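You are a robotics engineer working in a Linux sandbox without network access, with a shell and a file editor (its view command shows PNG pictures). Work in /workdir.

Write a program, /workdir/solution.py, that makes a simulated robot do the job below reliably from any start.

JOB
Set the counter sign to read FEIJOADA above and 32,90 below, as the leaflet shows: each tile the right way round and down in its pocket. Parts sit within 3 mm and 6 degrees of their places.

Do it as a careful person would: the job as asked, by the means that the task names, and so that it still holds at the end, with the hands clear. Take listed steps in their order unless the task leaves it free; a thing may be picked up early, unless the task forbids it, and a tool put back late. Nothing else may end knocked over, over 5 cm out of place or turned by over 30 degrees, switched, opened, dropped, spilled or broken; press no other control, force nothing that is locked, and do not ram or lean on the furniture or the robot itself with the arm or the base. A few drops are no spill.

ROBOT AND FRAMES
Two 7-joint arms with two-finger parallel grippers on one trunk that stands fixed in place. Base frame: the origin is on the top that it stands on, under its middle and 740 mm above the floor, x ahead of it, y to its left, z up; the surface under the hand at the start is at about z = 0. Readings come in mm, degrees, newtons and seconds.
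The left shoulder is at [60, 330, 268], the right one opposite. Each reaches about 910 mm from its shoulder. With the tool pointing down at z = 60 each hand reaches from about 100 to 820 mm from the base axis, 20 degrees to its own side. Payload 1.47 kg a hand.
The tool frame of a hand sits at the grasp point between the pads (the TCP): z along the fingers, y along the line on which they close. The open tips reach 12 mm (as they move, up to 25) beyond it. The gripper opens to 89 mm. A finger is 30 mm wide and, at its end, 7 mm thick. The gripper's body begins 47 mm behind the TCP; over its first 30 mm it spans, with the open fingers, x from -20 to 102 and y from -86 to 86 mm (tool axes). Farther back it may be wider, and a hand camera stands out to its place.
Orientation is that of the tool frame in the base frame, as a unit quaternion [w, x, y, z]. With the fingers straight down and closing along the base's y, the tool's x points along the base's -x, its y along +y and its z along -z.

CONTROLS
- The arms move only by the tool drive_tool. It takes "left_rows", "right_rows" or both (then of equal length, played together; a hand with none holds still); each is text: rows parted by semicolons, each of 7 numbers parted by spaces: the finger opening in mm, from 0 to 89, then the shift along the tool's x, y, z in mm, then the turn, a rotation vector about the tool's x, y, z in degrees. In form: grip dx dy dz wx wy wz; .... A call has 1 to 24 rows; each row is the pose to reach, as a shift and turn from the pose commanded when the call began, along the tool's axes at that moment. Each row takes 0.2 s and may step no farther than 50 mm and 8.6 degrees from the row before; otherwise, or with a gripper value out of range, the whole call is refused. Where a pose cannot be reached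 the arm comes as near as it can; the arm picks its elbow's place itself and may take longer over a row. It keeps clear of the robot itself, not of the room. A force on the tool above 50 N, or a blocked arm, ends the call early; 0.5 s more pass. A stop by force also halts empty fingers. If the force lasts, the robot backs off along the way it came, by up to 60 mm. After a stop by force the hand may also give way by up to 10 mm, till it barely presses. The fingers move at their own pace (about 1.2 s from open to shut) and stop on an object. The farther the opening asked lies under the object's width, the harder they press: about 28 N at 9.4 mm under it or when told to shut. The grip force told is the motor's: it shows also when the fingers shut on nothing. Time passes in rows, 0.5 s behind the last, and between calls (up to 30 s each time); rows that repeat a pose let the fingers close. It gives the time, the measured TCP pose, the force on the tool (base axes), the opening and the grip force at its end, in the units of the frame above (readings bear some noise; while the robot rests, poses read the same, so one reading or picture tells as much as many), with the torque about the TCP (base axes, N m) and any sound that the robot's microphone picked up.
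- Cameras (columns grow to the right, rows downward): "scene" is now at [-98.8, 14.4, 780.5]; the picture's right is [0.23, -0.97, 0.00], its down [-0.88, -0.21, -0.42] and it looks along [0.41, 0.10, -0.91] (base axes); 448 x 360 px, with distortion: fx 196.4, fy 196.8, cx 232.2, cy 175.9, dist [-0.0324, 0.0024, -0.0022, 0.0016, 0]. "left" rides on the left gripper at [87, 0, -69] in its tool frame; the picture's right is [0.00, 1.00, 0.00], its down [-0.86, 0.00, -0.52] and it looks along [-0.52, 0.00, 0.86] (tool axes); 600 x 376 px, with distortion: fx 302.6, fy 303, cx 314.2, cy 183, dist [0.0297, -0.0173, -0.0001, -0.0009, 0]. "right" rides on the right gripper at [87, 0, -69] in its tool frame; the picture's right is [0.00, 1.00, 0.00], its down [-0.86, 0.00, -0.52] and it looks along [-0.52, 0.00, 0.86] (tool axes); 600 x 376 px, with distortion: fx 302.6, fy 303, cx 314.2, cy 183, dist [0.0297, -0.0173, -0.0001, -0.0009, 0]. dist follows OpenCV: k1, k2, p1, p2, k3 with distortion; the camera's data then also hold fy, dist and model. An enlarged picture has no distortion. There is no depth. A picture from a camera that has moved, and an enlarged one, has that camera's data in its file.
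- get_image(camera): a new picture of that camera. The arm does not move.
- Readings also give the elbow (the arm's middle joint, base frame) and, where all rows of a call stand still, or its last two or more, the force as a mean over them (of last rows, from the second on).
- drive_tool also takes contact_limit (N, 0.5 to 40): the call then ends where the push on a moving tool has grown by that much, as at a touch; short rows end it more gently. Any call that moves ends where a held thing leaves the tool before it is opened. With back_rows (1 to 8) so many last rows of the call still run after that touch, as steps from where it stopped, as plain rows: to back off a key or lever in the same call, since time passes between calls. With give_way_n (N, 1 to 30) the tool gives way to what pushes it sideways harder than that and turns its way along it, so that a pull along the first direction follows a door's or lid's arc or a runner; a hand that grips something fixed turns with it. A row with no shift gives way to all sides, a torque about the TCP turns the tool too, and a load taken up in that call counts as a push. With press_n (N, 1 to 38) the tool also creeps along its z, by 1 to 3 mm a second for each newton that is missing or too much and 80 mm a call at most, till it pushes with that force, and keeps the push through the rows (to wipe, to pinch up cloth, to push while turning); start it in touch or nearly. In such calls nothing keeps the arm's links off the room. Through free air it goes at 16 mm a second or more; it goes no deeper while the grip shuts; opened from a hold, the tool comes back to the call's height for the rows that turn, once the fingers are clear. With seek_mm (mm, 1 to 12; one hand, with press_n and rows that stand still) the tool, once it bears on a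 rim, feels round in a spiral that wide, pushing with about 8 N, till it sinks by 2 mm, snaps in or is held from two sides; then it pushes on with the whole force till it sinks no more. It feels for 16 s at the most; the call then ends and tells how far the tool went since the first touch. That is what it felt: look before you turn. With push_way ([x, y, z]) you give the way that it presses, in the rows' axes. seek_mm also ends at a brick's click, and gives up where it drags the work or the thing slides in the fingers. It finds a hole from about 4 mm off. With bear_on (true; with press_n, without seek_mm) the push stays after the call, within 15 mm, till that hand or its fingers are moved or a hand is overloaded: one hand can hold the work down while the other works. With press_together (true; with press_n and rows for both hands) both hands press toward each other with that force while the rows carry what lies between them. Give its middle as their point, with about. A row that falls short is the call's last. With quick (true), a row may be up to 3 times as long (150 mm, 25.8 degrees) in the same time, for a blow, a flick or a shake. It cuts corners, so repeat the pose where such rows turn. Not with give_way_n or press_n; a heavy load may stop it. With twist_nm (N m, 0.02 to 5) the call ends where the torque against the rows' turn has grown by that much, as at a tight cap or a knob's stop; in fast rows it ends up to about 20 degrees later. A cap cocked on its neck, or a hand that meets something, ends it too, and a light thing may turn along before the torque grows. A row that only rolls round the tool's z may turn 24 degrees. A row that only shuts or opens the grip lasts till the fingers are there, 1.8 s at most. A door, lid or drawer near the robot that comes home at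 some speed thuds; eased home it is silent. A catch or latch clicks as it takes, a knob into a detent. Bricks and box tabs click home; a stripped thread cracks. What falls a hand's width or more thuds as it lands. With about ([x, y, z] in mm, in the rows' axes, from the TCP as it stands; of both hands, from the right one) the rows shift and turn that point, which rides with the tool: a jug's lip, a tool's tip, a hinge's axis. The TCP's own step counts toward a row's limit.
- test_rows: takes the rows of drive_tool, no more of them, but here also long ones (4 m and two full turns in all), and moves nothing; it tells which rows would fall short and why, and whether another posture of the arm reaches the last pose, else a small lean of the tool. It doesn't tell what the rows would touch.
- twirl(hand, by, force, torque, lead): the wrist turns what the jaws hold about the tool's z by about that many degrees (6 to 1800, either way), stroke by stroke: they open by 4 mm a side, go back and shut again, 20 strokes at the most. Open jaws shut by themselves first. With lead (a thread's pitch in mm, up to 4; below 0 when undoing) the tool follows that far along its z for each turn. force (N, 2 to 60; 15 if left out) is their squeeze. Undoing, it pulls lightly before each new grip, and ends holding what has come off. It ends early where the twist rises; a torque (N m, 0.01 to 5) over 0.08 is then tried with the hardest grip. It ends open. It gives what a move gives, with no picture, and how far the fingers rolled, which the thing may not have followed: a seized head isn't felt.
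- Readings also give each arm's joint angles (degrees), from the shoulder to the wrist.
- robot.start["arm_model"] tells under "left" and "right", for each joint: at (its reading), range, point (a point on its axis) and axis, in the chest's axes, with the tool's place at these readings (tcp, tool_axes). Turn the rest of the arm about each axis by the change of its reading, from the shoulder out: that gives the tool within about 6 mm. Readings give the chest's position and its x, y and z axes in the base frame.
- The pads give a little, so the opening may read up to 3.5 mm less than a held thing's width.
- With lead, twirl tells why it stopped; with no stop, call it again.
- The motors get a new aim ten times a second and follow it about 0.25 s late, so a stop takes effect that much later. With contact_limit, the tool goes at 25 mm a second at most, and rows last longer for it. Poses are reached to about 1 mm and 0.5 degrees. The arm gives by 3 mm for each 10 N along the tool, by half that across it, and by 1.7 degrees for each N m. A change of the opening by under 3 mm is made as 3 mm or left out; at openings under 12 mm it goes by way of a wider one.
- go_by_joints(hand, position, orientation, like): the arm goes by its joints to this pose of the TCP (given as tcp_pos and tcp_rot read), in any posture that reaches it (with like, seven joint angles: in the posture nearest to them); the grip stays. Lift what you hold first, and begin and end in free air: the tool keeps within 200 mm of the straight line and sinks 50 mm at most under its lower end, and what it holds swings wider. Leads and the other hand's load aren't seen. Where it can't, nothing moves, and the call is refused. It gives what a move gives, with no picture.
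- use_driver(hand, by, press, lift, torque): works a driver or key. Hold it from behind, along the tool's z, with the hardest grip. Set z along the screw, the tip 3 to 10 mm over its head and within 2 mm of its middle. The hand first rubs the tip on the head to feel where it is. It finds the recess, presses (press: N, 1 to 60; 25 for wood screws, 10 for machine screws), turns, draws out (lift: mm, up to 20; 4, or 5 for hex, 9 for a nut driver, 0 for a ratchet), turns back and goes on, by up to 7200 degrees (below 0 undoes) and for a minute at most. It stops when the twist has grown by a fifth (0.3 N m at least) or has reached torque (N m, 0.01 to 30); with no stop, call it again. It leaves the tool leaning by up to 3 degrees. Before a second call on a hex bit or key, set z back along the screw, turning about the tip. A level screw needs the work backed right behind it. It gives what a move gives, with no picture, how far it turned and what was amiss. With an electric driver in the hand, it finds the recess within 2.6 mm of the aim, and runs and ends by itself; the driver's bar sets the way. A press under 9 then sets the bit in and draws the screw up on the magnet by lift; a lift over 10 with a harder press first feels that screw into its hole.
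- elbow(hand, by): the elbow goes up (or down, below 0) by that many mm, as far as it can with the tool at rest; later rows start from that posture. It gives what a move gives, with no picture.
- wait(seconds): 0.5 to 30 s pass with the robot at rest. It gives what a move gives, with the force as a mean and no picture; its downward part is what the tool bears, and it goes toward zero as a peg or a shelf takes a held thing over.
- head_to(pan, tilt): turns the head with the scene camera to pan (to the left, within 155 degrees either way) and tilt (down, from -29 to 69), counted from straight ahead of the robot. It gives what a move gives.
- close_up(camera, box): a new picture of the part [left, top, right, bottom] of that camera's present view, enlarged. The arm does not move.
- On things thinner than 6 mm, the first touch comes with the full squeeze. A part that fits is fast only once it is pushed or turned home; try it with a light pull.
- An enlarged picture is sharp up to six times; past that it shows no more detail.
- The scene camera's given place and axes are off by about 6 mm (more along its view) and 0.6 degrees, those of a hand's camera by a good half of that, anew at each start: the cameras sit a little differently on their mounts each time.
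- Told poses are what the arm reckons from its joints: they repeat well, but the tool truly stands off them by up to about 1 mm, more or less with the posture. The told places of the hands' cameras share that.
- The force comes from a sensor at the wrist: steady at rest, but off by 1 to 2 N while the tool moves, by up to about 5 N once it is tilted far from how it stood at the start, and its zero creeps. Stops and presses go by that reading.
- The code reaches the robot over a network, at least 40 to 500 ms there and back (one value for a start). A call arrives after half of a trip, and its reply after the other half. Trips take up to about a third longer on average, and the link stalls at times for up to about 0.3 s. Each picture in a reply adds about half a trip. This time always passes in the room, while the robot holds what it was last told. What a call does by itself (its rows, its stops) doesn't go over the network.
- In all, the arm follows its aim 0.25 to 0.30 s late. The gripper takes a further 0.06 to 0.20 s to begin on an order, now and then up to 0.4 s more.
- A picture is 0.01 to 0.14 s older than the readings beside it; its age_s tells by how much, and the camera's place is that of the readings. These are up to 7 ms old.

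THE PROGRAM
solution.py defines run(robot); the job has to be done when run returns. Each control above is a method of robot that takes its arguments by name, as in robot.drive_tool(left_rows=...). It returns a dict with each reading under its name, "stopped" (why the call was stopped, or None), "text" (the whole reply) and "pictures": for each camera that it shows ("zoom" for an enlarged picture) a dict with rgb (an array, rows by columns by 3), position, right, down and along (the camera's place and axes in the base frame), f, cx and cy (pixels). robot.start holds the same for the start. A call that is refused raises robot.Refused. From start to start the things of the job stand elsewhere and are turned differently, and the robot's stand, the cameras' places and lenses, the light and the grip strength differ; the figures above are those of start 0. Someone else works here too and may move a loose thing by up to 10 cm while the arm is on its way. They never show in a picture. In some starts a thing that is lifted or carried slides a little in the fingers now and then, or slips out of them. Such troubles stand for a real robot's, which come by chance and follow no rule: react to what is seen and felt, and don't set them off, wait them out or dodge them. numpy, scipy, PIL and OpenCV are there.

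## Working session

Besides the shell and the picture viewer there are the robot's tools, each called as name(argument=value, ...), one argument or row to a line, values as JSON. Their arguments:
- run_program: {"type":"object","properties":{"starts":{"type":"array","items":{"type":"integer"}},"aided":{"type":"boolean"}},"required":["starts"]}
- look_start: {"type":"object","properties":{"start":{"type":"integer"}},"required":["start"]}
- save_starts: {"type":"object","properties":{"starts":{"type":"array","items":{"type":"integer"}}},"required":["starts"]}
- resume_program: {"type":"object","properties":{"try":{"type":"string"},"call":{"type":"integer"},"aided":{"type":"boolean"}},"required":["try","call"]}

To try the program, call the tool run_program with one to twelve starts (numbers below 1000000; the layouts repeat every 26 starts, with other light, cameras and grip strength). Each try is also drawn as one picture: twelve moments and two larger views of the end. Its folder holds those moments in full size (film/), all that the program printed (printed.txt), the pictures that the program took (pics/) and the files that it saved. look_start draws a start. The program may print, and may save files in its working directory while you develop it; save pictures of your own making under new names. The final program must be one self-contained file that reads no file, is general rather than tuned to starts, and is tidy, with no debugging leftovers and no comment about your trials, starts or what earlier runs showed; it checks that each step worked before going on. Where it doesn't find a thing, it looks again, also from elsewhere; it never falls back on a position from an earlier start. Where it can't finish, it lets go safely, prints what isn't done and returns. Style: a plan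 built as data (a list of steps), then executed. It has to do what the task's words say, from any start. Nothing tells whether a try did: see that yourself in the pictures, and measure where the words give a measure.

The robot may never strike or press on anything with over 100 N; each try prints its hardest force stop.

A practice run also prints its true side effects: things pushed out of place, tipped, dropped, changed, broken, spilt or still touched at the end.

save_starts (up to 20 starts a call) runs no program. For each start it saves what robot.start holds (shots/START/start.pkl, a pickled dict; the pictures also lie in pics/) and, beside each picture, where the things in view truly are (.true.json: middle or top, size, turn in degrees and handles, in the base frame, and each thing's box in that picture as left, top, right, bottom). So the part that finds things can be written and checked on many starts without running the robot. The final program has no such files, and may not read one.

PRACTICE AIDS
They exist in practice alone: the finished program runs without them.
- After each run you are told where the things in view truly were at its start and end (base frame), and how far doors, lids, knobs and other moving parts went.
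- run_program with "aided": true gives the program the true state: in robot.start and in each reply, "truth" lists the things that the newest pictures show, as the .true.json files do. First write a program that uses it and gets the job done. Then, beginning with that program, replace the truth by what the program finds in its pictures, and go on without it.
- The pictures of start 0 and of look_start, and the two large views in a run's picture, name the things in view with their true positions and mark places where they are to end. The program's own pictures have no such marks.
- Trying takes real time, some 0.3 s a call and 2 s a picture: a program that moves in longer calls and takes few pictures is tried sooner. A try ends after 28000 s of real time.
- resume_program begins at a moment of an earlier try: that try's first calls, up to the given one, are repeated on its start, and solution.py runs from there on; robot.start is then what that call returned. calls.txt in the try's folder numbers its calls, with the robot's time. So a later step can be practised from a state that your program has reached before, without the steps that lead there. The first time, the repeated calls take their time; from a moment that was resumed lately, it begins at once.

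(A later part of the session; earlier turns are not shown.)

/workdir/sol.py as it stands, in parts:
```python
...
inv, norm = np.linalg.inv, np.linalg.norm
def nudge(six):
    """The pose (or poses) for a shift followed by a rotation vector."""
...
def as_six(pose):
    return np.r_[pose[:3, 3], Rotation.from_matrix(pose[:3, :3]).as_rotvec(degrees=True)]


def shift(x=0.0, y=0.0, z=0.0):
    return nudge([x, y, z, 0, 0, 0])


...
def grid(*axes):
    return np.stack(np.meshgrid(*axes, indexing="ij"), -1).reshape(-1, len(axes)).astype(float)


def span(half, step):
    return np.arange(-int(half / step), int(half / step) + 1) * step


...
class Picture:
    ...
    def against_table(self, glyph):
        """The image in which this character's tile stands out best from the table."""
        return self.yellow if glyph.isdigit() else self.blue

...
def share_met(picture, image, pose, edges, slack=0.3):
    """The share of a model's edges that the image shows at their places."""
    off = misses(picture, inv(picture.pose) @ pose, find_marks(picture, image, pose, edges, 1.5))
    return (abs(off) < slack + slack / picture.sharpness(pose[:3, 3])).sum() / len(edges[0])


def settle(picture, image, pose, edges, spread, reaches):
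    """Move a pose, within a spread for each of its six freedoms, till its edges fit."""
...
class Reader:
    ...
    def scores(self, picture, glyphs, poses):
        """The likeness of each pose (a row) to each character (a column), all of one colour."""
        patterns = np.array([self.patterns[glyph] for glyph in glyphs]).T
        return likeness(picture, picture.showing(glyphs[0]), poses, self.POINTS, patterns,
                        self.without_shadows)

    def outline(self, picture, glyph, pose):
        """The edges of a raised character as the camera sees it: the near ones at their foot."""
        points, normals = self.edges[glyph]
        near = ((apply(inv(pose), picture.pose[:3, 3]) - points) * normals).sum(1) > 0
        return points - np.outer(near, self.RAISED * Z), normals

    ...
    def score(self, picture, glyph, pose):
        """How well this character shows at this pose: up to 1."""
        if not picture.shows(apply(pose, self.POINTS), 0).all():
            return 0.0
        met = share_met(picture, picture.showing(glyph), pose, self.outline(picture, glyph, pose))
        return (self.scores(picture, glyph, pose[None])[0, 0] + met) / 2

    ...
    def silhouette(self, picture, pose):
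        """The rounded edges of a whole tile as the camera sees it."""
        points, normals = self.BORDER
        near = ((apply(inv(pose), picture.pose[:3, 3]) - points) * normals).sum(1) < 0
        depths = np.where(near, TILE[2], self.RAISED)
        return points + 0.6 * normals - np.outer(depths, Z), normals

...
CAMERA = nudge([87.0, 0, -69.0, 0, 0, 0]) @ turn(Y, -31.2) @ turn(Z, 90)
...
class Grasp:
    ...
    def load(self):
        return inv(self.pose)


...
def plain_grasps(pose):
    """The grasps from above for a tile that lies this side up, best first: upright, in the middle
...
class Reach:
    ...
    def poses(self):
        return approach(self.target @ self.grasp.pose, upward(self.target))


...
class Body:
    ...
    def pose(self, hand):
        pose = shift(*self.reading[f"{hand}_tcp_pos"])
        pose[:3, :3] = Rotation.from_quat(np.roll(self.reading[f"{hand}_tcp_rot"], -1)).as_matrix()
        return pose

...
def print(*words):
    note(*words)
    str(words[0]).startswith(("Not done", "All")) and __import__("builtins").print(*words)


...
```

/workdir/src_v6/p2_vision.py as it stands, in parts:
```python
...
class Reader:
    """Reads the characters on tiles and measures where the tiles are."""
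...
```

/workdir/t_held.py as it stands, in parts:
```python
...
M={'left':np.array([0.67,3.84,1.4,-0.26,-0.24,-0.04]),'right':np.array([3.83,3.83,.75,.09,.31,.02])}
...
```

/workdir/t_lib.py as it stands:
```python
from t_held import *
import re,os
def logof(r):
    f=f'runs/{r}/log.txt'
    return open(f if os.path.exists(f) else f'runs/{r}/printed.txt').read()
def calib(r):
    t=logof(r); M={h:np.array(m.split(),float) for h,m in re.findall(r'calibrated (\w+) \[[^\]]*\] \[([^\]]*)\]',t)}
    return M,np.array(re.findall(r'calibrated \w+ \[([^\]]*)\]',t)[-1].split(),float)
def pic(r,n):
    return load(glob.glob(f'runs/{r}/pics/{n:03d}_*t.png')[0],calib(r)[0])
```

```bash
cd /workdir && export OMP_NUM_THREADS=1 OPENBLAS_NUM_THREADS=1 && sed -n '155,199p' src/p2_vision.py && cat > t_h2.py <<'E'
from t_lib import *
from builtins import print
import pickle
G=plain_grasps(np.eye(4)); rd=Reader()
def dataset():
    D=[]
    for r in sorted(os.listdir('runs')):
        if r[:3] not in('020','021','031','033') or not os.path.exists(f'runs/{r}/log.txt'): continue
        F=sorted(glob.glob(f'runs/{r}/pics/*.png'),key=lambda f:int(f.split('/')[-1].split('_')[0]))[3:]; n=-1; cost=None; last=None
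        for l in open(f'runs/{r}/log.txt'):
            if l.startswith('   pic'): n+=1
            m=re.match(r'  take (\w) .* cost (\d+) ([\d.]+)',l)
            if m: cost=(int(m[2]),float(m[3])); last=None
            m=re.match(r'   held (\w) \[([^\]]*)\] \[([^\]]*)\] (\S+)',l)
            if m and cost:
                c=[g for g in G if round(g.cost)==cost[0] and g.width==cost[1] and abs(g.pose[0,0]-float(m[4]))<.02]
                p=load(F[n],calib(r)[0]); tool=p.told@inv(CAMERA) if hasattr(p,'told') else None
                last=dict(r=r,f=F[n],g=m[1],six=np.array(m[2].split(),float),c=c,down=None); D.append(last); cost=None
            m=re.match(r'   down \[[^\]]*\] \[([^\]]*)\] (\S+)',l)
            if m and last and float(m[2])<2 and last['down'] is None: last['down']=np.array(m[1].split()+[m[2]],float)
    return D
if __name__=='__main__':
    D=dataset(); print(len(D), np.bincount([len(d['c']) for d in D])); pickle.dump(D,open('/tmp/held.pkl','wb'))
    for d in D:
        if abs(d['six'][[0,2]]).max()>1.6 or abs(d['six'][4])>3: print(d['f'][5:],d['g'],d['six'][[0,1,2,4]],d['down'],d['c'][0].pose[2,0].round(2) if d['c'] else None)
E
python3 t_h2.py; sed -n 8,20p src/p2_vision.py
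```

```text
def edges_of(rings, step):
    """Points along closed outlines, each with the direction to the right of the line."""
    points, normals = [], []
    for ring in rings:
        for a, b in zip(ring, np.roll(ring, -1, 0)):
            length = norm(b - a)
            count = int(length / step)
            for part in (np.arange(count) + 1) / (count + 1):
                points.append([*(a + part * (b - a)), 0.0])
                normals.append([(b - a)[1] / length, (a - b)[0] / length, 0.0])
    return np.array(points).reshape(-1, 3), np.array(normals).reshape(-1, 3)


def find_marks(picture, image, pose, edges, reach):
    """Where dark-to-bright edges truly lie: rows of model point, pixel and pixel-to-mm normal."""
    points, normals = edges
    if len(points) == 0:
        return np.zeros((0, 7))
    sides = np.cross(Z, normals)
    blur = max(0.8 / picture.sharpness(apply(pose, points).mean(0)), 0.4)
    step, edge = blur / 4, 6
    across = span(reach + edge * step, step)
    lines = points[:, None] + across[:, None] * normals[:, None]
    values = np.mean([sample(image, picture.project(pose, lines + t * sides[:, None]))
                      for t in (-0.8, 0.0, 0.8)], 0)
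    whole, values = np.isfinite(values).all(1), np.nan_to_num(values)
    slope = cv2.GaussianBlur(np.gradient(values, axis=1), (13, 1), 2.5)
    rows, best = np.arange(len(points)), slope[:, edge:-edge].argmax(1) + edge
    before, peak, after = (slope[rows, best + k] for k in (-1, 0, 1))
    dark, bright = values[rows, best - edge], values[rows, best + edge]
    good = whole & (bright > 1.25 * dark + 4) & (peak > np.maximum(before, after))
    offset = across[best] + step * (after - before) / (2 * (2 * peak - before - after) + 1e-9)
    found = (points + offset[:, None] * normals)[good]
    pixel = picture.project(pose, found)
    along = picture.project(pose, found + sides[good]) - pixel
    normal = along[:, ::-1] * [-1, 1] / norm(along, axis=1, keepdims=True)
    return np.c_[points[good], pixel, normal / picture.sharpness(pose[:3, 3])]


def misses(picture, seen_from_camera, marks):
    """How far each mark lies off the model's edge, in mm across the line of sight."""
    pixels = picture.pixels(apply(seen_from_camera, marks[:, :3]))
    return ((pixels - marks[:, 3:5]) * marks[:, 5:7]).sum(1)


442 [  2 391  40   0   9]
020_start13/pics/427_left.png F [-0.09 -0.23 -4.37  0.83] [ 1.  -0.8 -0.2] 0.0
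020_start13/pics/427_left.png J [ 0.78 -0.24 -3.56  1.51] [-0.5 -0.1 -0.7] 0.0
020_start13/pics/427_left.png 3 [ 0.53 -0.25 -3.67  0.13] [ 1.  -0.3 -0.3] 0.0
020_start27/pics/616_left.png A [0.6  0.16 1.61 0.56] None 0.0
020_start31/pics/519_left.png E [-1.92 -0.19 -0.42 -0.34] None 0.5
020_start31/pics/519_left.png D [1.86 0.31 0.07 0.08] [ 0.4  0.6 -0.3] 0.0
020_start38/pics/543_left.png F [ 0.1  -0.15 -4.   -0.48] [ 0.1 -0.   0.1] 0.0
020_start38/pics/543_left.png I [ 0.53 -0.06 -7.31  3.69] None 0.0
021_start14/pics/383_right.png 9 [-0.31  0.36 -4.09 -0.04] [-0.  -0.1  0.1] 0.0
021_start15/pics/115_left.png E [ 0.78 -0.18 -2.86  1.66] [-0.9 -0.4 -0.3] 0.0
021_start15/pics/163_left.png I [-0.81  0.06 -3.73 -0.06] [-1.2  0.7 -0.5] 0.0
021_start15/pics/196_left.png J [ 0.15  0.02 -4.    0.27] [ 0.1  0.5 -0.3] 0.0
021_start15/pics/277_left.png A [ 0.    0.03 -2.07  0.11] [-0.1  0.2 -0.3] 0.26
021_start21/pics/353_right.png 2 [ 0.28  0.24 -2.25  0.03] [-0.1  0.6 -0.2] 0.26
021_start21/pics/376_right.png 9 [ 0.38 -0.03 -1.94 -5.1 ] [1.2 0.5 0.7] 0.26
021_start23/pics/148_left.png I [-13.97   0.    -7.8  -24.  ] None 0.26
021_start23/pics/182_right.png I [-1.16  0.39 -2.15 -0.04] [-0.7  0.5  1.3] 0.5
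021_start27/pics/343_left.png 3 [-2.18  0.37  0.27 -0.06] [-2.  -0.8  0.2] 0.5
021_start27/pics/430_left.png 0 [ 0.73 -0.23  1.61 -0.2 ] [-0.8 -2.2  0.6] 0.0
021_start38/pics/097_right.png F [ 0.17  0.05 -1.83  0.2 ] [ 0.7  0.  -0.1] 0.0
021_start38/pics/150_left.png I [ 0.32 -0.09 -1.9   0.08] [-0.4 -0.  -0.3] 0.0
031_start53/pics/309_left.png 3 [-1.66 -0.14 -0.14  0.13] [-1.1  0.3 -0.2] 0.5
033_start65/pics/424_left.png 9 [ 1.55  0.05 -1.96  2.88] [1.7 0.3 1.1] 0.26
033_start68/pics/153_left.png I [-1.17  0.05 -4.6  -1.4 ] None 0.0
033_start68/pics/175_left.png I [1.4  0.01 3.11 0.91] None 0.0
033_start68/pics/382_left.png 2 [ 0.51 -0.07 -3.78  0.16] [ 0.4 -0.3  0.1] 0.0
033_start68/pics/426_left.png 0 [ 0.57 -0.05 -1.66  0.53] [-0.5 -0.6  0.3] 0.0
033_start71/pics/084_right.png F [ 0.91  0.42 -4.98  0.75] [ 0.7 -0.4  0.1] 0.0
033_start71/pics/289_left.png A [ 1.07  0.22 -1.66  1.23] [0.  0.  1.3] 0.26
033_start72/pics/229_right.png E [-5.53  3.35  0.15  0.01] None None
033_start72/pics/295_left.png I [ 0.01  0.31 -2.28  0.11] [ 0.3  0.1 -0.2] 0.5
033_start72/pics/341_right.png O [-0.95  0.03 -2.87 -0.72] [ 0.3  0.2 -0.4] 0.26
033_start72/pics/367_left.png A [-0.47 -0.04 -2.34 -1.17] [-0.2  0.2  1. ] 0.26
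033_start73/pics/197_left.png J [ 0.16  0.37 -2.1   0.06] [ 0.2 -0.2 -0.3] 0.0
033_start73/pics/242_left.png A [ 2.1   0.16 -5.55 -0.6 ] [ 1.3  0.  -0.2] 0.0
033_start73/pics/294_left.png A [-0.63 -0.5  -4.02 -1.87] [-2.   0.6 -0.5] 0.26
033_start75/pics/211_left.png I [ 4.37 -0.49 -2.12 -1.03] [-2.9  1.1 -1. ] 0.26
class Picture:
    """A camera's picture, with its told pose and the pose corrected by its mount's error."""

    def __init__(self, data, camera, mount):
        self.data, self.camera = data, camera
        self.rgb = np.asarray(data["rgb"], np.float32)
        _, self.green, self.blue = self.rgb.transpose(2, 0, 1).copy()
        self.yellow = np.maximum(self.green - 0.8 * self.blue, 0)
        self.told = shift(*data["position"])
        axes = np.array([data["right"], data["down"], data["along"]], float).T
        self.told[:3, :3] = Rotation.from_matrix(axes).as_matrix()
        self.pose = self.told @ nudge(mount)
```

```bash
cd /workdir && export OMP_NUM_THREADS=1 OPENBLAS_NUM_THREADS=1 && cat > t_h3.py <<'E'
from t_lib import *
from builtins import print
import pickle
rd=Reader(); D=pickle.load(open('/tmp/held.pkl','rb'))
def fit_whole(p,g,pose,spread):
    edges=np.hstack([rd.outline(p,g,pose),rd.silhouette(p,pose)])
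    return settle(p,p.against_table(g),pose,edges,spread,(2.5,1.5,1.0))
def measure(p,g,grasp,fitter):
    tool=p.told@inv(CAMERA); pads,pose=tool@shift(z=20),tool@grasp.load
    slides=nudge(grid(span(12,2),[0],span(12,2),[0],span(36,6),[0])); poses=pads@slides@inv(pads)@pose
    sc=rd.scores(p,g,poses)[:,0]; clamped=abs(grasp.pose[:2,1])>.7
    fits=[fitter(p,g,guess,np.r_[np.where(clamped,.5,2),1.5,np.where(clamped,roll,.2),.2]) for guess,roll in((pose,.7),(poses[sc.argmax()],6))]
    s=[rd.score(p,g,f) for f in fits]; m=[share_met(p,p.against_table(g),f,rd.silhouette(p,f),.5) for f in fits]
    return [as_six(inv(pose)@f) for f in fits],s,m
R=[]
for d in D:
    if len(d['c'])!=1 or d['r'] in('020_start13','020_start27','020_start31','020_start38'): continue
    p=load(d['f'],calib(d['r'])[0]); R.append((d,measure(p,d['g'],d['c'][0],rd.fit),measure(p,d['g'],d['c'][0],fit_whole)))
pickle.dump(R,open('/tmp/held2.pkl','wb')); print(len(R))
E
time python3 t_h3.py && cat > t_h4.py <<'E'
from t_lib import *
from builtins import print
import pickle
R=pickle.load(open('/tmp/held2.pkl','rb'))
def pick(r,w=0): six,s,m=r; return six[int(s[1]+w*m[1]>s[0]+w*m[0]+.02)],max(s),max(m)
for name,k,w in(('old',1,0),('whole',2,0),('whole+m',2,.5),('old+m',1,.5)):
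  for sel in('I','FEJOAD','3290'):
    E=[];S=[];M=[]
    for r in R:
        d=r[0]
        if d['down'] is None or d['g'] not in sel or d['r'][:3]=='020': continue
        six,s,m=pick(r[k],w); old=pick(r[1])[0]
        E.append([six[0]-old[0],six[2]-old[2]+d['down'][2],six[0],six[2]]); S.append(s); M.append(m)
    E=np.array(E); calm=abs(E[:,3])<1.5
    print(name,sel,len(E),'dx',E[:,0].mean().round(2),E[:,0].std().round(2),'zerr',E[:,1].mean().round(2),E[:,1].std().round(2),'x std calm',E[calm,2].std().round(2),'score',np.percentile(S,[0,5,50]).round(2),np.percentile(M,[0,5,50]).round(2))
for r in R:
    a,b=pick(r[1]),pick(r[2],.5)
    if abs(a[0]-b[0])[[0,2]].max()>1.2: print(r[0]['f'][5:],r[0]['g'],a[0][[0,2,4]],round(a[1],2),b[0][[0,2,4]],round(b[1],2),round(b[2],2),r[0]['down'])
E
python3 t_h4.py
```

```text
340
old I 24 dx 0.0 0.0 zerr -0.04 0.37 x std calm 0.83 score [0.89 0.89 0.93] [0.5  0.58 0.77]
old FEJOAD 165 dx 0.0 0.0 zerr -0.13 0.35 x std calm 0.8 score [0.85 0.89 0.93] [0.36 0.59 0.88]
old 3290 78 dx 0.0 0.0 zerr -0.05 0.27 x std calm 0.74 score [0.94 0.96 0.97] [0.52 0.57 0.84]
whole I 24 dx 0.06 0.6 zerr 0.12 1.21 x std calm 0.77 score [0.88 0.89 0.93] [0.66 0.68 0.8 ]
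whole FEJOAD 165 dx -0.07 0.38 zerr 0.08 0.69 x std calm 0.84 score [0.85 0.9  0.93] [0.54 0.59 0.88]
whole 3290 78 dx -0.06 0.34 zerr 0.26 0.47 x std calm 0.86 score [0.93 0.94 0.97] [0.52 0.61 0.84]
whole+m I 24 dx 0.06 0.6 zerr 0.12 1.21 x std calm 0.77 score [0.88 0.89 0.93] [0.66 0.68 0.8 ]
whole+m FEJOAD 165 dx -0.07 0.38 zerr 0.08 0.69 x std calm 0.84 score [0.85 0.9  0.93] [0.54 0.59 0.88]
whole+m 3290 78 dx -0.06 0.34 zerr 0.26 0.47 x std calm 0.86 score [0.93 0.94 0.97] [0.52 0.61 0.84]
old+m I 24 dx 0.0 0.0 zerr -0.04 0.37 x std calm 0.83 score [0.89 0.89 0.93] [0.5  0.58 0.77]
old+m FEJOAD 165 dx 0.01 0.2 zerr -0.11 0.55 x std calm 0.81 score [0.85 0.89 0.93] [0.36 0.59 0.88]
old+m 3290 78 dx 0.02 0.15 zerr -0.06 0.37 x std calm 0.73 score [0.94 0.96 0.97] [0.52 0.57 0.84]
020_start10/pics/390_left.png J [16.84  3.65 33.71] 0.34 [18.53  6.01 28.8 ] 0.37 0.2 [0.  0.6 0. ]
020_start10/pics/390_left.png O [13.15  4.45 14.45] 0.23 [17.29 15.78  4.75] 0.2 0.21 [-0.4  0.5 -0.8]
020_start10/pics/390_left.png A [ 8.99 -9.54 -5.39] 0.11 [  7.23 -11.79  -7.26] 0.11 0.04 [ 0.   0.3 -0.1]
020_start10/pics/390_left.png D [16.34  5.64 23.79] 0.18 [17.65  7.92 25.66] 0.23 0.27 [-0.4  0.3 -0.2]
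020_start10/pics/390_left.png A [ 8.99 -9.54 -5.39] 0.11 [  7.23 -11.79  -7.26] 0.11 0.04 [-0.6  0.  -0.3]
020_start10/pics/390_left.png 2 [12.65 -6.03  6.  ] 0.21 [12.83 -4.57  7.93] 0.18 0.04 [-0.2 -0.1  0.3]
020_start10/pics/390_left.png 0 [-15.83   1.58 -34.92] 0.24 [-20.75   7.94 -14.98] 0.25 0.27 [-0.9  0.1 -0.3]
020_start11/pics/398_left.png F [-10.35  -7.98 -23.32] 0.3 [ -9.38  -9.71 -28.69] 0.3 0.05 [ 0.4 -0.2 -0.2]
020_start11/pics/398_left.png O [15.56 -0.41 26.81] 0.26 [18.57  3.87 30.44] 0.25 0.18 [-0.1  0.5  0. ]
020_start11/pics/398_left.png A [ 16.05  -4.28 -21.55] 0.07 [ 15.64  -5.7  -26.71] 0.08 0.12 [ 0.2 -0.3 -0.6]
020_start11/pics/398_left.png D [16.76  1.86 24.36] 0.19 [18.7   4.43 29.54] 0.22 0.21 [-0.3  0.6 -0.3]
020_start11/pics/398_left.png 0 [-14.98  -4.06 -34.05] 0.27 [-18.1    0.17 -43.2 ] 0.28 0.12 [-0.8 -0.3 -0.1]
020_start3/pics/427_left.png E [-12.3    3.03 -29.41] 0.31 [-12.84   4.25 -23.83] 0.32 0.11 [ 0.5 -0.2 -0.8]
020_start3/pics/427_left.png I [ 14.45 -10.7   25.71] 0.3 [ 13.38 -13.09  25.74] 0.25 0.16 [-0.9 -0.5 -0.2]
020_start3/pics/427_left.png O [-15.47   3.96 -26.39] 0.24 [-17.65   6.98 -30.68] 0.22 0.23 [ 0.6 -0.4  0.3]
020_start3/pics/427_left.png A [ 11.95  -5.43 -12.76] 0.17 [10.5  -6.39 -7.57] 0.15 0.04 [-0.4 -0.8 -0. ]
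020_start3/pics/427_left.png D [-14.33   2.81 -18.91] 0.24 [-17.6    7.39 -26.78] 0.23 0.23 [ 1.  -0.3 -0.2]
020_start3/pics/427_left.png 9 [ 11.89  -7.85 -11.48] 0.29 [10.49 -7.63  1.5 ] 0.29 0.16 [-0.1 -0.3  0.1]
020_start3/pics/427_left.png 0 [11.82 -7.95 -9.71] 0.28 [10.44 -7.87  2.3 ] 0.27 0.16 [-0.8 -0.3  0.1]
020_start4/pics/448_left.png E [-16.52   4.32 -29.81] 0.32 [-21.11   9.4  -11.32] 0.32 0.32 [ 0.4  0.1 -0.4]
020_start4/pics/448_left.png J [ 3.67  8.81 36.  ] 0.05 [ 0.02  3.39 -0.17] -0.0 0.16 [ 0.2  0.5 -0.3]
020_start4/pics/448_left.png O [-16.6    3.81 -34.47] 0.23 [-21.69   9.48 -10.58] 0.22 0.32 [ 0.3  0.9 -0.3]
020_start4/pics/448_left.png D [-17.59   6.34 -28.21] 0.22 [-20.79   9.5  -12.26] 0.23 0.32 [ 0.5  1.  -0.2]
020_start4/pics/448_left.png 3 [-15.67 -13.19 -36.  ] 0.08 [-15.69 -11.77 -31.56] 0.09 0.14 [ 1.1  1.  -0.3]
020_start4/pics/448_left.png 0 [14.56 -2.23 17.74] 0.24 [16.12  0.06 19.14] 0.24 0.16 [0.1 0.8 0.5]
020_start7/pics/444_left.png E [-12.44  -1.6  -34.57] 0.31 [-17.36   5.13 -37.75] 0.32 0.14 [ 0.2 -0.6 -0.2]
020_start7/pics/444_left.png O [-12.83  -1.73 -33.29] 0.23 [-16.78   3.15 -45.02] 0.25 0.14 [ 0.2 -0.3 -0.2]
020_start7/pics/444_left.png A [-10.51 -10.93  -4.21] 0.14 [-10.22  -9.26 -15.89] 0.16 0.04 [ 1.5 -0.3 -0.4]
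020_start7/pics/444_left.png D [-18.5    7.54 -26.09] 0.28 [-21.36  10.49 -12.33] 0.26 0.34 [ 0.3 -0.2  0.3]
020_start7/pics/444_left.png A [12.08 -7.41 -1.4 ] 0.16 [  9.33 -10.33  -6.31] 0.08 0.04 [-0.5 -0.6 -0.4]
020_start7/pics/444_left.png 0 [14.3  -2.66 35.03] 0.25 [18.64  3.3  43.35] 0.26 0.14 [-0.4 -0.1 -0.1]
020_start9/pics/459_left.png I [ -5.18   6.7  -36.  ] 0.1 [ -1.71  12.7  -19.37] 0.0 0.27 [1.1 0.4 0.2]
020_start9/pics/459_left.png O [-13.73  -3.48 -34.1 ] 0.23 [-18.29   2.87 -36.9 ] 0.19 0.16 [ 1.1  0.4 -0.2]
020_start9/pics/459_left.png A [-12.79  -9.24   5.69] 0.15 [-16.15  -3.42  36.67] 0.09 0.14 None
020_start9/pics/459_left.png D [-15.61   1.92 -34.81] 0.23 [-17.6    3.02 -40.57] 0.25 0.21 [0.8 1.1 0.1]
020_start9/pics/459_left.png 0 [-11.26 -12.69   5.91] 0.21 [ -9.7  -12.89  -9.77] 0.21 0.04 [-0.8  0.1 -0.2]
021_start15/pics/163_left.png I [-1.63 -5.95  2.06] 0.93 [ 0.13 -4.24 -0.27] 0.93 1.0 [-1.2  0.7 -0.5]
021_start15/pics/332_right.png A [ 0.16 -1.69 -0.19] 0.95 [-0.87  0.03  1.12] 0.95 0.88 [ 0.6 -0.2 -1. ]
021_start21/pics/376_right.png 9 [ 0.14 -3.06 -4.74] 0.96 [-0.29 -1.8  -1.46] 0.94 0.91 [1.2 0.5 0.7]
021_start23/pics/182_right.png I [-1.51 -6.01 -3.47] 0.91 [-2.47 -2.26 -2.49] 0.89 0.82 [-0.7  0.5  1.3]
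021_start25/pics/132_right.png F [ 0.23 -1.74  0.08] 0.96 [-0.12 -0.28  1.34] 0.95 0.82 [ 0.7  0.1 -0.2]
021_start25/pics/408_left.png 3 [-1.71  0.21 -0.02] 0.96 [-1.93  2.24 -0.34] 0.94 0.88 [-0.   0.5 -0.4]
033_start66/pics/102_left.png E [ 0.54 -0.77 -0.18] 0.93 [ 0.45  1.23 -0.94] 0.93 0.86 [ 0.3 -0.2 -0.6]
033_start67/pics/253_right.png A [-0.01 -1.8  -0.36] 0.96 [-0.8  -0.44  0.9 ] 0.96 0.91 [ 0.6  0.7 -0.2]
033_start67/pics/320_left.png A [-1.37 -0.97  0.08] 0.93 [-1.15  0.46 -1.29] 0.93 0.89 [-0.7  0.1  0.3]
033_start68/pics/153_left.png I [-2.21 -6.75  0.32] 0.92 [ 0.14 -4.4  -0.64] 0.95 0.93 None
033_start71/pics/115_right.png E [-0.53 -1.27 -0.43] 0.94 [-0.95  0.61  1.68] 0.94 0.86 [ 0.2  0.3 -0.8]
033_start71/pics/289_left.png A [-0.36 -4.86  7.63] 0.96 [ 1.7  -1.25  2.36] 0.95 0.8 [0.  0.  1.3]
033_start72/pics/116_right.png F [-0.75 -1.08 -0.01] 0.96 [-0.68  0.81  0.17] 0.96 0.89 [-0.5  0.1 -0.1]
033_start72/pics/295_left.png I [-1.2  -2.35  0.11] 0.96 [-1.6  -0.85 -0.5 ] 0.95 0.66 [ 0.3  0.1 -0.2]
033_start72/pics/316_left.png J [ 1.07 -0.25  0.07] 0.93 [1.12 1.5  2.14] 0.93 0.86 [-0.1  0.2 -0.2]
033_start72/pics/367_left.png A [-0.3  -5.   -5.15] 0.95 [-1.69 -2.47 -1.85] 0.93 0.93 [-0.2  0.2  1. ]
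033_start72/pics/490_left.png 2 [-1.06  0.36 -0.09] 0.97 [-1.12  2.12 -0.48] 0.94 0.91 [ 0.1  0.  -0.2]
033_start75/pics/329_left.png A [-0.37 -1.6   0.18] 0.96 [ 0.6   0.03 -1.21] 0.94 0.75 [-1.4 -0.3 -0.2]
real	0m52.607s
user	0m48.675s
sys	0m5.042s
```

run_program(
  starts=[76,77,78,79,80,81,82,83,84,85,86,87],
)

```text
start 76: the program ran to its end; ended at 885 s after 522 calls; force stops 0; side effects: none; picture: runs/034_start76/film.png
truly, at the start (base frame, mm): letter f tile middle [536.0, -215.0, 9.0], turned 50.0 degrees; letter e tile middle [173.0, -93.0, 9.0], turned 47.0 degrees; letter i tile middle [502.0, 422.0, 9.0], turned 74.0 degrees; letter j tile middle [307.0, 331.0, 9.0], turned -109.0 degrees; letter o tile middle [289.0, -141.0, 9.0], turned -113.0 degrees; letter a tile middle [180.0, 418.0, 9.0], turned -120.0 degrees; letter d tile middle [425.0, -286.0, 9.0], turned 171.0 degrees; letter a tile middle [155.0, -277.0, 9.0], turned 121.0 degrees; figure three tile middle [159.0, 335.0, 9.0], turned 118.0 degrees; figure two tile middle [395.0, -222.0, 9.0], turned 15.0 degrees; figure nine tile middle [302.0, -247.0, 9.0], turned 66.0 degrees; figure zero tile middle [542.0, 506.0, 9.0], turned 123.0 degrees; counter sign middle [306.0, 100.0, 36.0], turned -90.0 degrees; sign leaflet middle [586.0, 70.0, 133.0], turned -76.0 degrees; letter r tile middle [420.0, 350.0, 9.0], turned -93.0 degrees; figure five tile middle [335.0, 430.0, 9.0], turned -83.0 degrees
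truly, at the end (base frame, mm): letter f tile middle [326.0, 240.0, 56.0], turned -90.0 degrees; letter e tile middle [327.0, 200.0, 57.0], turned -90.0 degrees; letter i tile middle [326.0, 160.0, 56.0], turned -90.0 degrees; letter j tile middle [327.0, 120.0, 57.0], turned -90.0 degrees; letter o tile middle [326.0, 80.0, 56.0], turned -90.0 degrees; letter a tile middle [327.0, 40.0, 57.0], turned -91.0 degrees; letter d tile middle [326.0, 0.0, 57.0], turned -90.0 degrees; letter a tile middle [327.0, -40.0, 57.0], turned -90.0 degrees; figure three tile middle [257.0, 140.0, 38.0], turned -90.0 degrees; figure two tile middle [257.0, 99.0, 38.0], turned -90.0 degrees; figure nine tile middle [257.0, 44.0, 38.0], turned -90.0 degrees; figure zero tile middle [257.0, 4.0, 38.0], turned 90.0 degrees
All tiles are set.

start 77: the program ran to its end; ended at 728 s after 446 calls; force stops 0; side effects: none; picture: runs/034_start77/film.png
truly, at the start (base frame, mm): letter f tile middle [392.0, -183.0, 9.0], turned -5.0 degrees; letter e tile middle [209.0, -51.0, 9.0], turned 162.0 degrees; letter i tile middle [384.0, 579.0, 9.0], turned 156.0 degrees; letter j tile middle [305.0, 437.0, 9.0], turned -12.0 degrees; letter o tile middle [343.0, -75.0, 9.0], turned -133.0 degrees; letter d tile middle [208.0, -223.0, 9.0], turned 161.0 degrees; letter a tile middle [21.0, -194.0, 9.0], turned -79.0 degrees; figure two tile middle [297.0, -179.0, 9.0], turned -6.0 degrees; figure nine tile middle [116.0, -175.0, 9.0], turned -49.0 degrees; figure zero tile middle [248.0, 470.0, 9.0], turned -6.0 degrees; sign leaflet middle [565.0, 308.0, 133.0], turned -83.0 degrees; counter sign middle [256.0, 200.0, 36.0], turned -90.0 degrees; letter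 r tile middle [370.0, 450.0, 9.0], turned -93.0 degrees; figure five tile middle [285.0, 530.0, 9.0], turned -83.0 degrees
truly, at the end (base frame, mm): letter f tile middle [276.0, 340.0, 56.0], turned -90.0 degrees; letter e tile middle [277.0, 300.0, 57.0], turned -90.0 degrees; letter i tile middle [276.0, 260.0, 57.0], turned 90.0 degrees; letter j tile middle [276.0, 220.0, 56.0], turned -90.0 degrees; letter o tile middle [276.0, 180.0, 56.0], turned -90.0 degrees; letter a tile middle [276.0, 140.0, 56.0], turned -90.0 degrees; letter d tile middle [276.0, 99.0, 57.0], turned -90.0 degrees; letter a tile middle [277.0, 60.0, 57.0], turned -90.0 degrees; figure three tile middle [207.0, 240.0, 38.0], turned -90.0 degrees; figure two tile middle [207.0, 200.0, 38.0], turned -90.0 degrees; figure nine tile middle [207.0, 144.0, 38.0], turned -90.0 degrees; figure zero tile middle [207.0, 104.0, 38.0], turned -90.0 degrees
All tiles are set.

start 78: the program ran to its end; ended at 1198 s after 623 calls; force stops 0; side effects: none; picture: runs/034_start78/film.png
truly, at the start (base frame, mm): letter f tile middle [427.0, -250.0, 9.0], turned 137.0 degrees; letter e tile middle [145.0, -142.0, 9.0], turned 133.0 degrees; letter i tile middle [406.0, 511.0, 9.0], turned -89.0 degrees; letter j tile middle [268.0, 357.0, 9.0], turned -74.0 degrees; letter o tile middle [204.0, -203.0, 9.0], turned -5.0 degrees; letter d tile middle [385.0, -382.0, 9.0], turned -142.0 degrees; letter a tile middle [168.0, -317.0, 9.0], turned -77.0 degrees; figure three tile middle [189.0, 332.0, 9.0], turned 149.0 degrees; figure two tile middle [316.0, -125.0, 9.0], turned -145.0 degrees; figure nine tile middle [101.0, -251.0, 9.0], turned -82.0 degrees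; figure zero tile middle [285.0, 633.0, 9.0], turned 93.0 degrees; sign leaflet middle [516.0, 33.0, 133.0], turned -93.0 degrees; counter sign middle [256.0, 100.0, 36.0], turned -90.0 degrees; letter r tile middle [370.0, 350.0, 9.0], turned -93.0 degrees
truly, at the end (base frame, mm): letter f tile middle [277.0, 240.0, 57.0], turned -90.0 degrees; letter e tile middle [276.0, 200.0, 56.0], turned -90.0 degrees; letter i tile middle [277.0, 160.0, 57.0], turned -90.0 degrees; letter j tile middle [276.0, 120.0, 56.0], turned -90.0 degrees; letter o tile middle [277.0, 80.0, 57.0], turned -90.0 degrees; letter a tile middle [276.0, -40.0, 56.0], turned -90.0 degrees; letter d tile middle [276.0, 0.0, 56.0], turned -90.0 degrees; letter a tile middle [276.0, 40.0, 56.0], turned -90.0 degrees; figure three tile middle [207.0, 140.0, 38.0], turned -90.0 degrees; figure two tile middle [207.0, 100.0, 38.0], turned -90.0 degrees; figure nine tile middle [207.0, 44.0, 38.0], turned -90.0 degrees; figure zero tile middle [207.0, 4.0, 38.0], turned 90.0 degrees
All tiles are set.

start 79: the program ran to its end; ended at 596 s after 378 calls; force stops 0; side effects: none; picture: runs/034_start79/film.png
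truly, at the start (base frame, mm): letter f tile middle [457.0, -174.0, 9.0], turned 110.0 degrees; letter e tile middle [255.0, -38.0, 9.0], turned -76.0 degrees; letter i tile middle [463.0, 603.0, 9.0], turned -57.0 degrees; letter j tile middle [282.0, 496.0, 9.0], turned 92.0 degrees; letter o tile middle [369.0, -8.0, 9.0], turned -37.0 degrees; letter a tile middle [200.0, 592.0, 9.0], turned 82.0 degrees; letter d tile middle [338.0, -165.0, 9.0], turned -69.0 degrees; letter a tile middle [294.0, -246.0, 9.0], turned 171.0 degrees; figure two tile middle [297.0, -94.0, 9.0], turned -92.0 degrees; figure nine tile middle [113.0, 49.0, 9.0], turned -29.0 degrees; figure zero tile middle [298.0, 783.0, 9.0], turned 15.0 degrees; counter sign middle [306.0, 250.0, 36.0], turned -90.0 degrees; sign leaflet middle [566.0, 132.0, 133.0], turned -90.0 degrees
truly, at the end (base frame, mm): letter f tile middle [327.0, 390.0, 57.0], turned -90.0 degrees; letter e tile middle [327.0, 350.0, 57.0], turned -90.0 degrees; letter i tile middle [327.0, 310.0, 57.0], turned -90.0 degrees; letter j tile middle [327.0, 270.0, 57.0], turned -90.0 degrees; letter o tile middle [327.0, 230.0, 57.0], turned -90.0 degrees; letter a tile middle [327.0, 190.0, 57.0], turned -90.0 degrees; letter d tile middle [327.0, 149.0, 57.0], turned -90.0 degrees; letter a tile middle [326.0, 110.0, 57.0], turned -90.0 degrees; figure three tile middle [257.0, 290.0, 38.0], turned -90.0 degrees; figure two tile middle [257.0, 250.0, 38.0], turned -90.0 degrees; figure nine tile middle [257.0, 193.0, 38.0], turned -90.0 degrees; figure zero tile middle [257.0, 153.0, 38.0], turned 90.0 degrees
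All tiles are set.

start 80: the program ran to its end; ended at 648 s after 394 calls; force stops 0; side effects: none; picture: runs/034_start80/film.png
truly, at the start (base frame, mm): letter f tile middle [453.0, -297.0, 9.0], turned 148.0 degrees; letter e tile middle [120.0, -137.0, 9.0], turned 172.0 degrees; letter i tile middle [494.0, 454.0, 9.0], turned -139.0 degrees; letter j tile middle [310.0, 351.0, 9.0], turned -83.0 degrees; letter o tile middle [361.0, -138.0, 9.0], turned 84.0 degrees; letter d tile middle [256.0, -283.0, 9.0], turned 134.0 degrees; letter a tile middle [105.0, -244.0, 9.0], turned -60.0 degrees; figure three tile middle [176.0, 349.0, 9.0], turned -98.0 degrees; figure two tile middle [333.0, -208.0, 9.0], turned 9.0 degrees; figure nine tile middle [265.0, -198.0, 9.0], turned -78.0 degrees; figure zero tile middle [247.0, 582.0, 9.0], turned -124.0 degrees; counter sign middle [306.0, 100.0, 36.0], turned -90.0 degrees; sign leaflet middle [590.0, 26.0, 133.0], turned -81.0 degrees; letter r tile middle [420.0, 350.0, 9.0], turned -93.0 degrees
truly, at the end (base frame, mm): letter f tile middle [327.0, 240.0, 57.0], turned -90.0 degrees; letter e tile middle [327.0, 200.0, 57.0], turned -90.0 degrees; letter i tile middle [326.0, 160.0, 56.0], turned -90.0 degrees; letter j tile middle [327.0, 120.0, 57.0], turned -90.0 degrees; letter o tile middle [326.0, 80.0, 56.0], turned -90.0 degrees; letter a tile middle [326.0, 40.0, 56.0], turned -90.0 degrees; letter d tile middle [327.0, 0.0, 57.0], turned -90.0 degrees; letter a tile middle [326.0, -40.0, 57.0], turned -90.0 degrees; figure three tile middle [257.0, 140.0, 38.0], turned -90.0 degrees; figure two tile middle [257.0, 100.0, 38.0], turned -90.0 degrees; figure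 nine tile middle [257.0, 44.0, 38.0], turned -90.0 degrees; figure zero tile middle [257.0, 4.0, 38.0], turned 90.0 degrees
All tiles are set.

start 81: the program ran to its end; ended at 774 s after 421 calls; force stops 0; side effects: none; picture: runs/034_start81/film.png
truly, at the start (base frame, mm): letter f tile middle [455.0, -197.0, 9.0], turned 33.0 degrees; letter e tile middle [174.0, -146.0, 9.0], turned 110.0 degrees; letter i tile middle [551.0, 439.0, 9.0], turned -48.0 degrees; letter j tile middle [216.0, 384.0, 9.0], turned 90.0 degrees; letter o tile middle [285.0, -104.0, 9.0], turned -95.0 degrees; letter d tile middle [528.0, -252.0, 9.0], turned -103.0 degrees; letter a tile middle [343.0, -307.0, 9.0], turned 142.0 degrees; figure three tile middle [247.0, 478.0, 9.0], turned 157.0 degrees; figure two tile middle [384.0, -188.0, 9.0], turned -179.0 degrees; figure nine tile middle [267.0, -246.0, 9.0], turned -85.0 degrees; figure zero tile middle [348.0, 548.0, 9.0], turned -87.0 degrees; sign leaflet middle [606.0, 132.0, 133.0], turned -79.0 degrees; counter sign middle [306.0, 150.0, 36.0], turned -90.0 degrees; letter r tile middle [420.0, 400.0, 9.0], turned -93.0 degrees; figure five tile middle [335.0, 480.0, 9.0], turned -83.0 degrees
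truly, at the end (base frame, mm): letter f tile middle [326.0, 289.0, 56.0], turned -90.0 degrees; letter e tile middle [326.0, 250.0, 56.0], turned -90.0 degrees; letter i tile middle [326.0, 210.0, 56.0], turned 90.0 degrees; letter j tile middle [326.0, 170.0, 56.0], turned -90.0 degrees; letter o tile middle [327.0, 130.0, 57.0], turned 90.0 degrees; letter a tile middle [326.0, 10.0, 56.0], turned -90.0 degrees; letter d tile middle [326.0, 50.0, 56.0], turned -90.0 degrees; letter a tile middle [327.0, 90.0, 57.0], turned -89.0 degrees; figure three tile middle [257.0, 190.0, 38.0], turned -90.0 degrees; figure two tile middle [258.0, 150.0, 38.0], turned -90.0 degrees; figure nine tile middle [257.0, 94.0, 38.0], turned -90.0 degrees; figure zero tile middle [257.0, 54.0, 38.0], turned -90.0 degrees
All tiles are set.

start 82: the program ran to its end; ended at 698 s after 401 calls; force stops 0; side effects: none; picture: runs/034_start82/film.png
truly, at the start (base frame, mm): letter f tile middle [524.0, -288.0, 9.0], turned -129.0 degrees; letter e tile middle [132.0, -101.0, 9.0], turned 105.0 degrees; letter i tile middle [564.0, 317.0, 9.0], turned -5.0 degrees; letter j tile middle [243.0, 308.0, 9.0], turned -96.0 degrees; letter o tile middle [358.0, -223.0, 9.0], turned -63.0 degrees; letter a tile middle [328.0, 315.0, 9.0], turned -168.0 degrees; letter d tile middle [350.0, -471.0, 9.0], turned -121.0 degrees; letter a tile middle [220.0, -410.0, 9.0], turned 145.0 degrees; figure three tile middle [124.0, 208.0, 9.0], turned 130.0 degrees; figure two tile middle [400.0, -320.0, 9.0], turned 173.0 degrees; figure nine tile middle [275.0, -227.0, 9.0], turned -86.0 degrees; figure zero tile middle [502.0, 440.0, 9.0], turned -110.0 degrees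; sign leaflet middle [575.0, -19.0, 133.0], turned -92.0 degrees; counter sign middle [306.0, 50.0, 36.0], turned -90.0 degrees; letter r tile middle [420.0, 300.0, 9.0], turned -93.0 degrees
truly, at the end (base frame, mm): letter f tile middle [326.0, 189.0, 56.0], turned -90.0 degrees; letter e tile middle [326.0, 150.0, 56.0], turned -90.0 degrees; letter i tile middle [326.0, 110.0, 57.0], turned -89.0 degrees; letter j tile middle [326.0, 70.0, 56.0], turned -90.0 degrees; letter o tile middle [326.0, 30.0, 57.0], turned -90.0 degrees; letter a tile middle [326.0, -10.0, 56.0], turned -90.0 degrees; letter d tile middle [327.0, -50.0, 57.0], turned -90.0 degrees; letter a tile middle [326.0, -90.0, 56.0], turned -90.0 degrees; figure three tile middle [257.0, 90.0, 38.0], turned -90.0 degrees; figure two tile middle [257.0, 50.0, 38.0], turned -90.0 degrees; figure nine tile middle [257.0, -6.0, 38.0], turned -90.0 degrees; figure zero tile middle [257.0, -47.0, 38.0], turned 90.0 degrees
All tiles are set.

start 83: the program ran to its end; ended at 838 s after 432 calls; force stops 0; side effects: none; picture: runs/034_start83/film.png
truly, at the start (base frame, mm): letter f tile middle [328.0, -108.0, 9.0], turned -41.0 degrees; letter e tile middle [-2.0, 104.0, 9.0], turned -129.0 degrees; letter i tile middle [459.0, 652.0, 9.0], turned 105.0 degrees; letter o tile middle [313.0, 68.0, 9.0], turned -118.0 degrees; letter d tile middle [197.0, -68.0, 9.0], turned 97.0 degrees; letter a tile middle [129.0, -170.0, 9.0], turned -93.0 degrees; figure two tile middle [299.0, -40.0, 9.0], turned -34.0 degrees; figure nine tile middle [80.0, -108.0, 9.0], turned 6.0 degrees; figure zero tile middle [370.0, 736.0, 9.0], turned 49.0 degrees; letter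 r tile middle [370.0, 550.0, 9.0], turned -93.0 degrees; counter sign middle [256.0, 300.0, 36.0], turned -90.0 degrees; figure five tile middle [285.0, 630.0, 9.0], turned -83.0 degrees; sign leaflet middle [562.0, 264.0, 133.0], turned -86.0 degrees
truly, at the end (base frame, mm): letter f tile middle [276.0, 440.0, 56.0], turned -90.0 degrees; letter e tile middle [276.0, 400.0, 56.0], turned -90.0 degrees; letter i tile middle [276.0, 360.0, 56.0], turned 90.0 degrees; letter j tile middle [277.0, 320.0, 57.0], turned -90.0 degrees; letter o tile middle [276.0, 280.0, 56.0], turned -90.0 degrees; letter a tile middle [276.0, 240.0, 56.0], turned -90.0 degrees; letter d tile middle [277.0, 200.0, 57.0], turned -90.0 degrees; letter a tile middle [276.0, 160.0, 56.0], turned -90.0 degrees; figure three tile middle [207.0, 340.0, 38.0], turned -90.0 degrees; figure two tile middle [207.0, 300.0, 38.0], turned -90.0 degrees; figure nine tile middle [207.0, 244.0, 38.0], turned -90.0 degrees; figure zero tile middle [207.0, 204.0, 38.0], turned 90.0 degrees
All tiles are set.

start 84: the program ran to its end; ended at 652 s after 384 calls; force stops 0; side effects: none; picture: runs/034_start84/film.png
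truly, at the start (base frame, mm): letter f tile middle [440.0, -286.0, 9.0], turned 17.0 degrees; letter e tile middle [94.0, -203.0, 9.0], turned -164.0 degrees; letter i tile middle [512.0, 323.0, 9.0], turned 160.0 degrees; letter j tile middle [202.0, 235.0, 9.0], turned -25.0 degrees; letter o tile middle [273.0, -224.0, 9.0], turned -121.0 degrees; letter a tile middle [44.0, 234.0, 9.0], turned 75.0 degrees; figure three tile middle [134.0, 222.0, 9.0], turned 54.0 degrees; figure two tile middle [372.0, -321.0, 9.0], turned 63.0 degrees; figure nine tile middle [183.0, -257.0, 9.0], turned -111.0 degrees; figure zero tile middle [437.0, 444.0, 9.0], turned -52.0 degrees; counter sign middle [256.0, 0.0, 36.0], turned -90.0 degrees; sign leaflet middle [560.0, -18.0, 133.0], turned -84.0 degrees
truly, at the end (base frame, mm): letter f tile middle [276.0, 140.0, 56.0], turned -90.0 degrees; letter e tile middle [277.0, 100.0, 57.0], turned -90.0 degrees; letter i tile middle [277.0, 60.0, 57.0], turned 90.0 degrees; letter j tile middle [276.0, 20.0, 56.0], turned -90.0 degrees; letter o tile middle [277.0, -20.0, 57.0], turned 90.0 degrees; letter a tile middle [277.0, -60.0, 57.0], turned -90.0 degrees; letter d tile middle [277.0, -100.0, 57.0], turned -90.0 degrees; letter a tile middle [277.0, -140.0, 57.0], turned -90.0 degrees; figure three tile middle [207.0, 40.0, 38.0], turned -90.0 degrees; figure two tile middle [207.0, 0.0, 38.0], turned -90.0 degrees; figure nine tile middle [207.0, -56.0, 38.0], turned -90.0 degrees; figure zero tile middle [207.0, -96.0, 38.0], turned -90.0 degrees
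All tiles are set.

start 85: the program ran to its end; ended at 792 s after 403 calls; force stops 0; side effects: none; picture: runs/034_start85/film.png
truly, at the start (base frame, mm): letter f tile middle [477.0, -77.0, 9.0], turned 72.0 degrees; letter e tile middle [213.0, -124.0, 9.0], turned 140.0 degrees; letter i tile middle [500.0, 561.0, 9.0], turned 63.0 degrees; letter o tile middle [372.0, -2.0, 9.0], turned -156.0 degrees; letter a tile middle [356.0, 520.0, 9.0], turned -91.0 degrees; letter d tile middle [479.0, -249.0, 9.0], turned 74.0 degrees; letter a tile middle [164.0, -218.0, 9.0], turned 93.0 degrees; figure two tile middle [312.0, -87.0, 9.0], turned 39.0 degrees; figure nine tile middle [251.0, 31.0, 9.0], turned -70.0 degrees; figure zero tile middle [413.0, 597.0, 9.0], turned -88.0 degrees; sign leaflet middle [556.0, 246.0, 133.0], turned -86.0 degrees; counter sign middle [306.0, 250.0, 36.0], turned -90.0 degrees; letter r tile middle [420.0, 500.0, 9.0], turned -93.0 degrees
truly, at the end (base frame, mm): letter f tile middle [326.0, 390.0, 56.0], turned -90.0 degrees; letter e tile middle [327.0, 349.0, 57.0], turned -90.0 degrees; letter i tile middle [326.0, 310.0, 56.0], turned 91.0 degrees; letter j tile middle [326.0, 270.0, 57.0], turned -90.0 degrees; letter o tile middle [327.0, 229.0, 57.0], turned 90.0 degrees; letter a tile middle [327.0, 190.0, 57.0], turned -90.0 degrees; letter d tile middle [327.0, 150.0, 57.0], turned -90.0 degrees; letter a tile middle [326.0, 110.0, 56.0], turned -90.0 degrees; figure three tile middle [258.0, 290.0, 38.0], turned -90.0 degrees; figure two tile middle [257.0, 250.0, 38.0], turned -90.0 degrees; figure nine tile middle [257.0, 194.0, 38.0], turned -90.0 degrees; figure zero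 tile middle [257.0, 153.0, 38.0], turned 90.0 degrees
All tiles are set.

start 86: the program ran to its end; ended at 641 s after 413 calls; force stops 0; side effects: none; picture: runs/034_start86/film.png
truly, at the start (base frame, mm): letter f tile middle [483.0, -256.0, 9.0], turned 42.0 degrees; letter e tile middle [176.0, -148.0, 9.0], turned -159.0 degrees; letter i tile middle [449.0, 383.0, 9.0], turned 44.0 degrees; letter j tile middle [348.0, 230.0, 9.0], turned -174.0 degrees; letter o tile middle [303.0, -237.0, 9.0], turned -148.0 degrees; letter a tile middle [176.0, 317.0, 9.0], turned 36.0 degrees; letter d tile middle [196.0, -238.0, 9.0], turned -178.0 degrees; letter a tile middle [77.0, -243.0, 9.0], turned -26.0 degrees; figure three tile middle [268.0, 238.0, 9.0], turned -28.0 degrees; figure two tile middle [439.0, -326.0, 9.0], turned -172.0 degrees; figure nine tile middle [252.0, -308.0, 9.0], turned 148.0 degrees; figure zero tile middle [355.0, 433.0, 9.0], turned 62.0 degrees; sign leaflet middle [580.0, 32.0, 133.0], turned -85.0 degrees; counter sign middle [306.0, 0.0, 36.0], turned -90.0 degrees; letter r tile middle [420.0, 250.0, 9.0], turned -93.0 degrees; figure five tile middle [335.0, 330.0, 9.0], turned -83.0 degrees
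truly, at the end (base frame, mm): letter f tile middle [326.0, 140.0, 56.0], turned -90.0 degrees; letter e tile middle [327.0, 100.0, 57.0], turned -90.0 degrees; letter i tile middle [326.0, 60.0, 56.0], turned 90.0 degrees; letter j tile middle [327.0, 20.0, 57.0], turned -90.0 degrees; letter o tile middle [327.0, -20.0, 57.0], turned 90.0 degrees; letter a tile middle [326.0, -60.0, 56.0], turned -90.0 degrees; letter d tile middle [326.0, -101.0, 56.0], turned -90.0 degrees; letter a tile middle [327.0, -140.0, 57.0], turned -90.0 degrees; figure three tile middle [257.0, 40.0, 38.0], turned -90.0 degrees; figure two tile middle [257.0, 0.0, 38.0], turned -90.0 degrees; figure nine tile middle [257.0, -56.0, 38.0], turned -90.0 degrees; figure zero tile middle [257.0, -96.0, 38.0], turned 91.0 degrees
All tiles are set.

start 87: the program ran to its end; ended at 703 s after 411 calls; force stops 0; side effects: none; picture: runs/034_start87/film.png
truly, at the start (base frame, mm): letter f tile middle [423.0, -507.0, 9.0], turned 99.0 degrees; letter e tile middle [176.0, -332.0, 9.0], turned 93.0 degrees; letter i tile middle [557.0, 221.0, 9.0], turned 168.0 degrees; letter j tile middle [266.0, 125.0, 9.0], turned 62.0 degrees; letter o tile middle [314.0, -357.0, 9.0], turned -4.0 degrees; letter a tile middle [70.0, 116.0, 9.0], turned 148.0 degrees; letter d tile middle [254.0, -571.0, 9.0], turned 53.0 degrees; letter a tile middle [74.0, -485.0, 9.0], turned -114.0 degrees; figure three tile middle [109.0, 2.0, 9.0], turned -41.0 degrees; figure two tile middle [338.0, -476.0, 9.0], turned -150.0 degrees; figure nine tile middle [230.0, -405.0, 9.0], turned 24.0 degrees; figure zero tile middle [380.0, 289.0, 9.0], turned 5.0 degrees; sign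 leaflet middle [538.0, -193.0, 133.0], turned -106.0 degrees; counter sign middle [256.0, -100.0, 36.0], turned -90.0 degrees; letter r tile middle [370.0, 150.0, 9.0], turned -93.0 degrees
truly, at the end (base frame, mm): letter f tile middle [276.0, 40.0, 57.0], turned -90.0 degrees; letter e tile middle [276.0, 0.0, 56.0], turned -90.0 degrees; letter i tile middle [277.0, -40.0, 57.0], turned 90.0 degrees; letter j tile middle [277.0, -80.0, 57.0], turned -90.0 degrees; letter o tile middle [277.0, -120.0, 57.0], turned 90.0 degrees; letter a tile middle [276.0, -160.0, 56.0], turned -90.0 degrees; letter d tile middle [276.0, -200.0, 56.0], turned -90.0 degrees; letter a tile middle [277.0, -240.0, 57.0], turned -90.0 degrees; figure three tile middle [207.0, -60.0, 38.0], turned -90.0 degrees; figure two tile middle [207.0, -100.0, 38.0], turned -90.0 degrees; figure nine tile middle [207.0, -156.0, 38.0], turned -90.0 degrees; figure zero tile middle [208.0, -196.0, 38.0], turned -90.0 degrees
All tiles are set.
```

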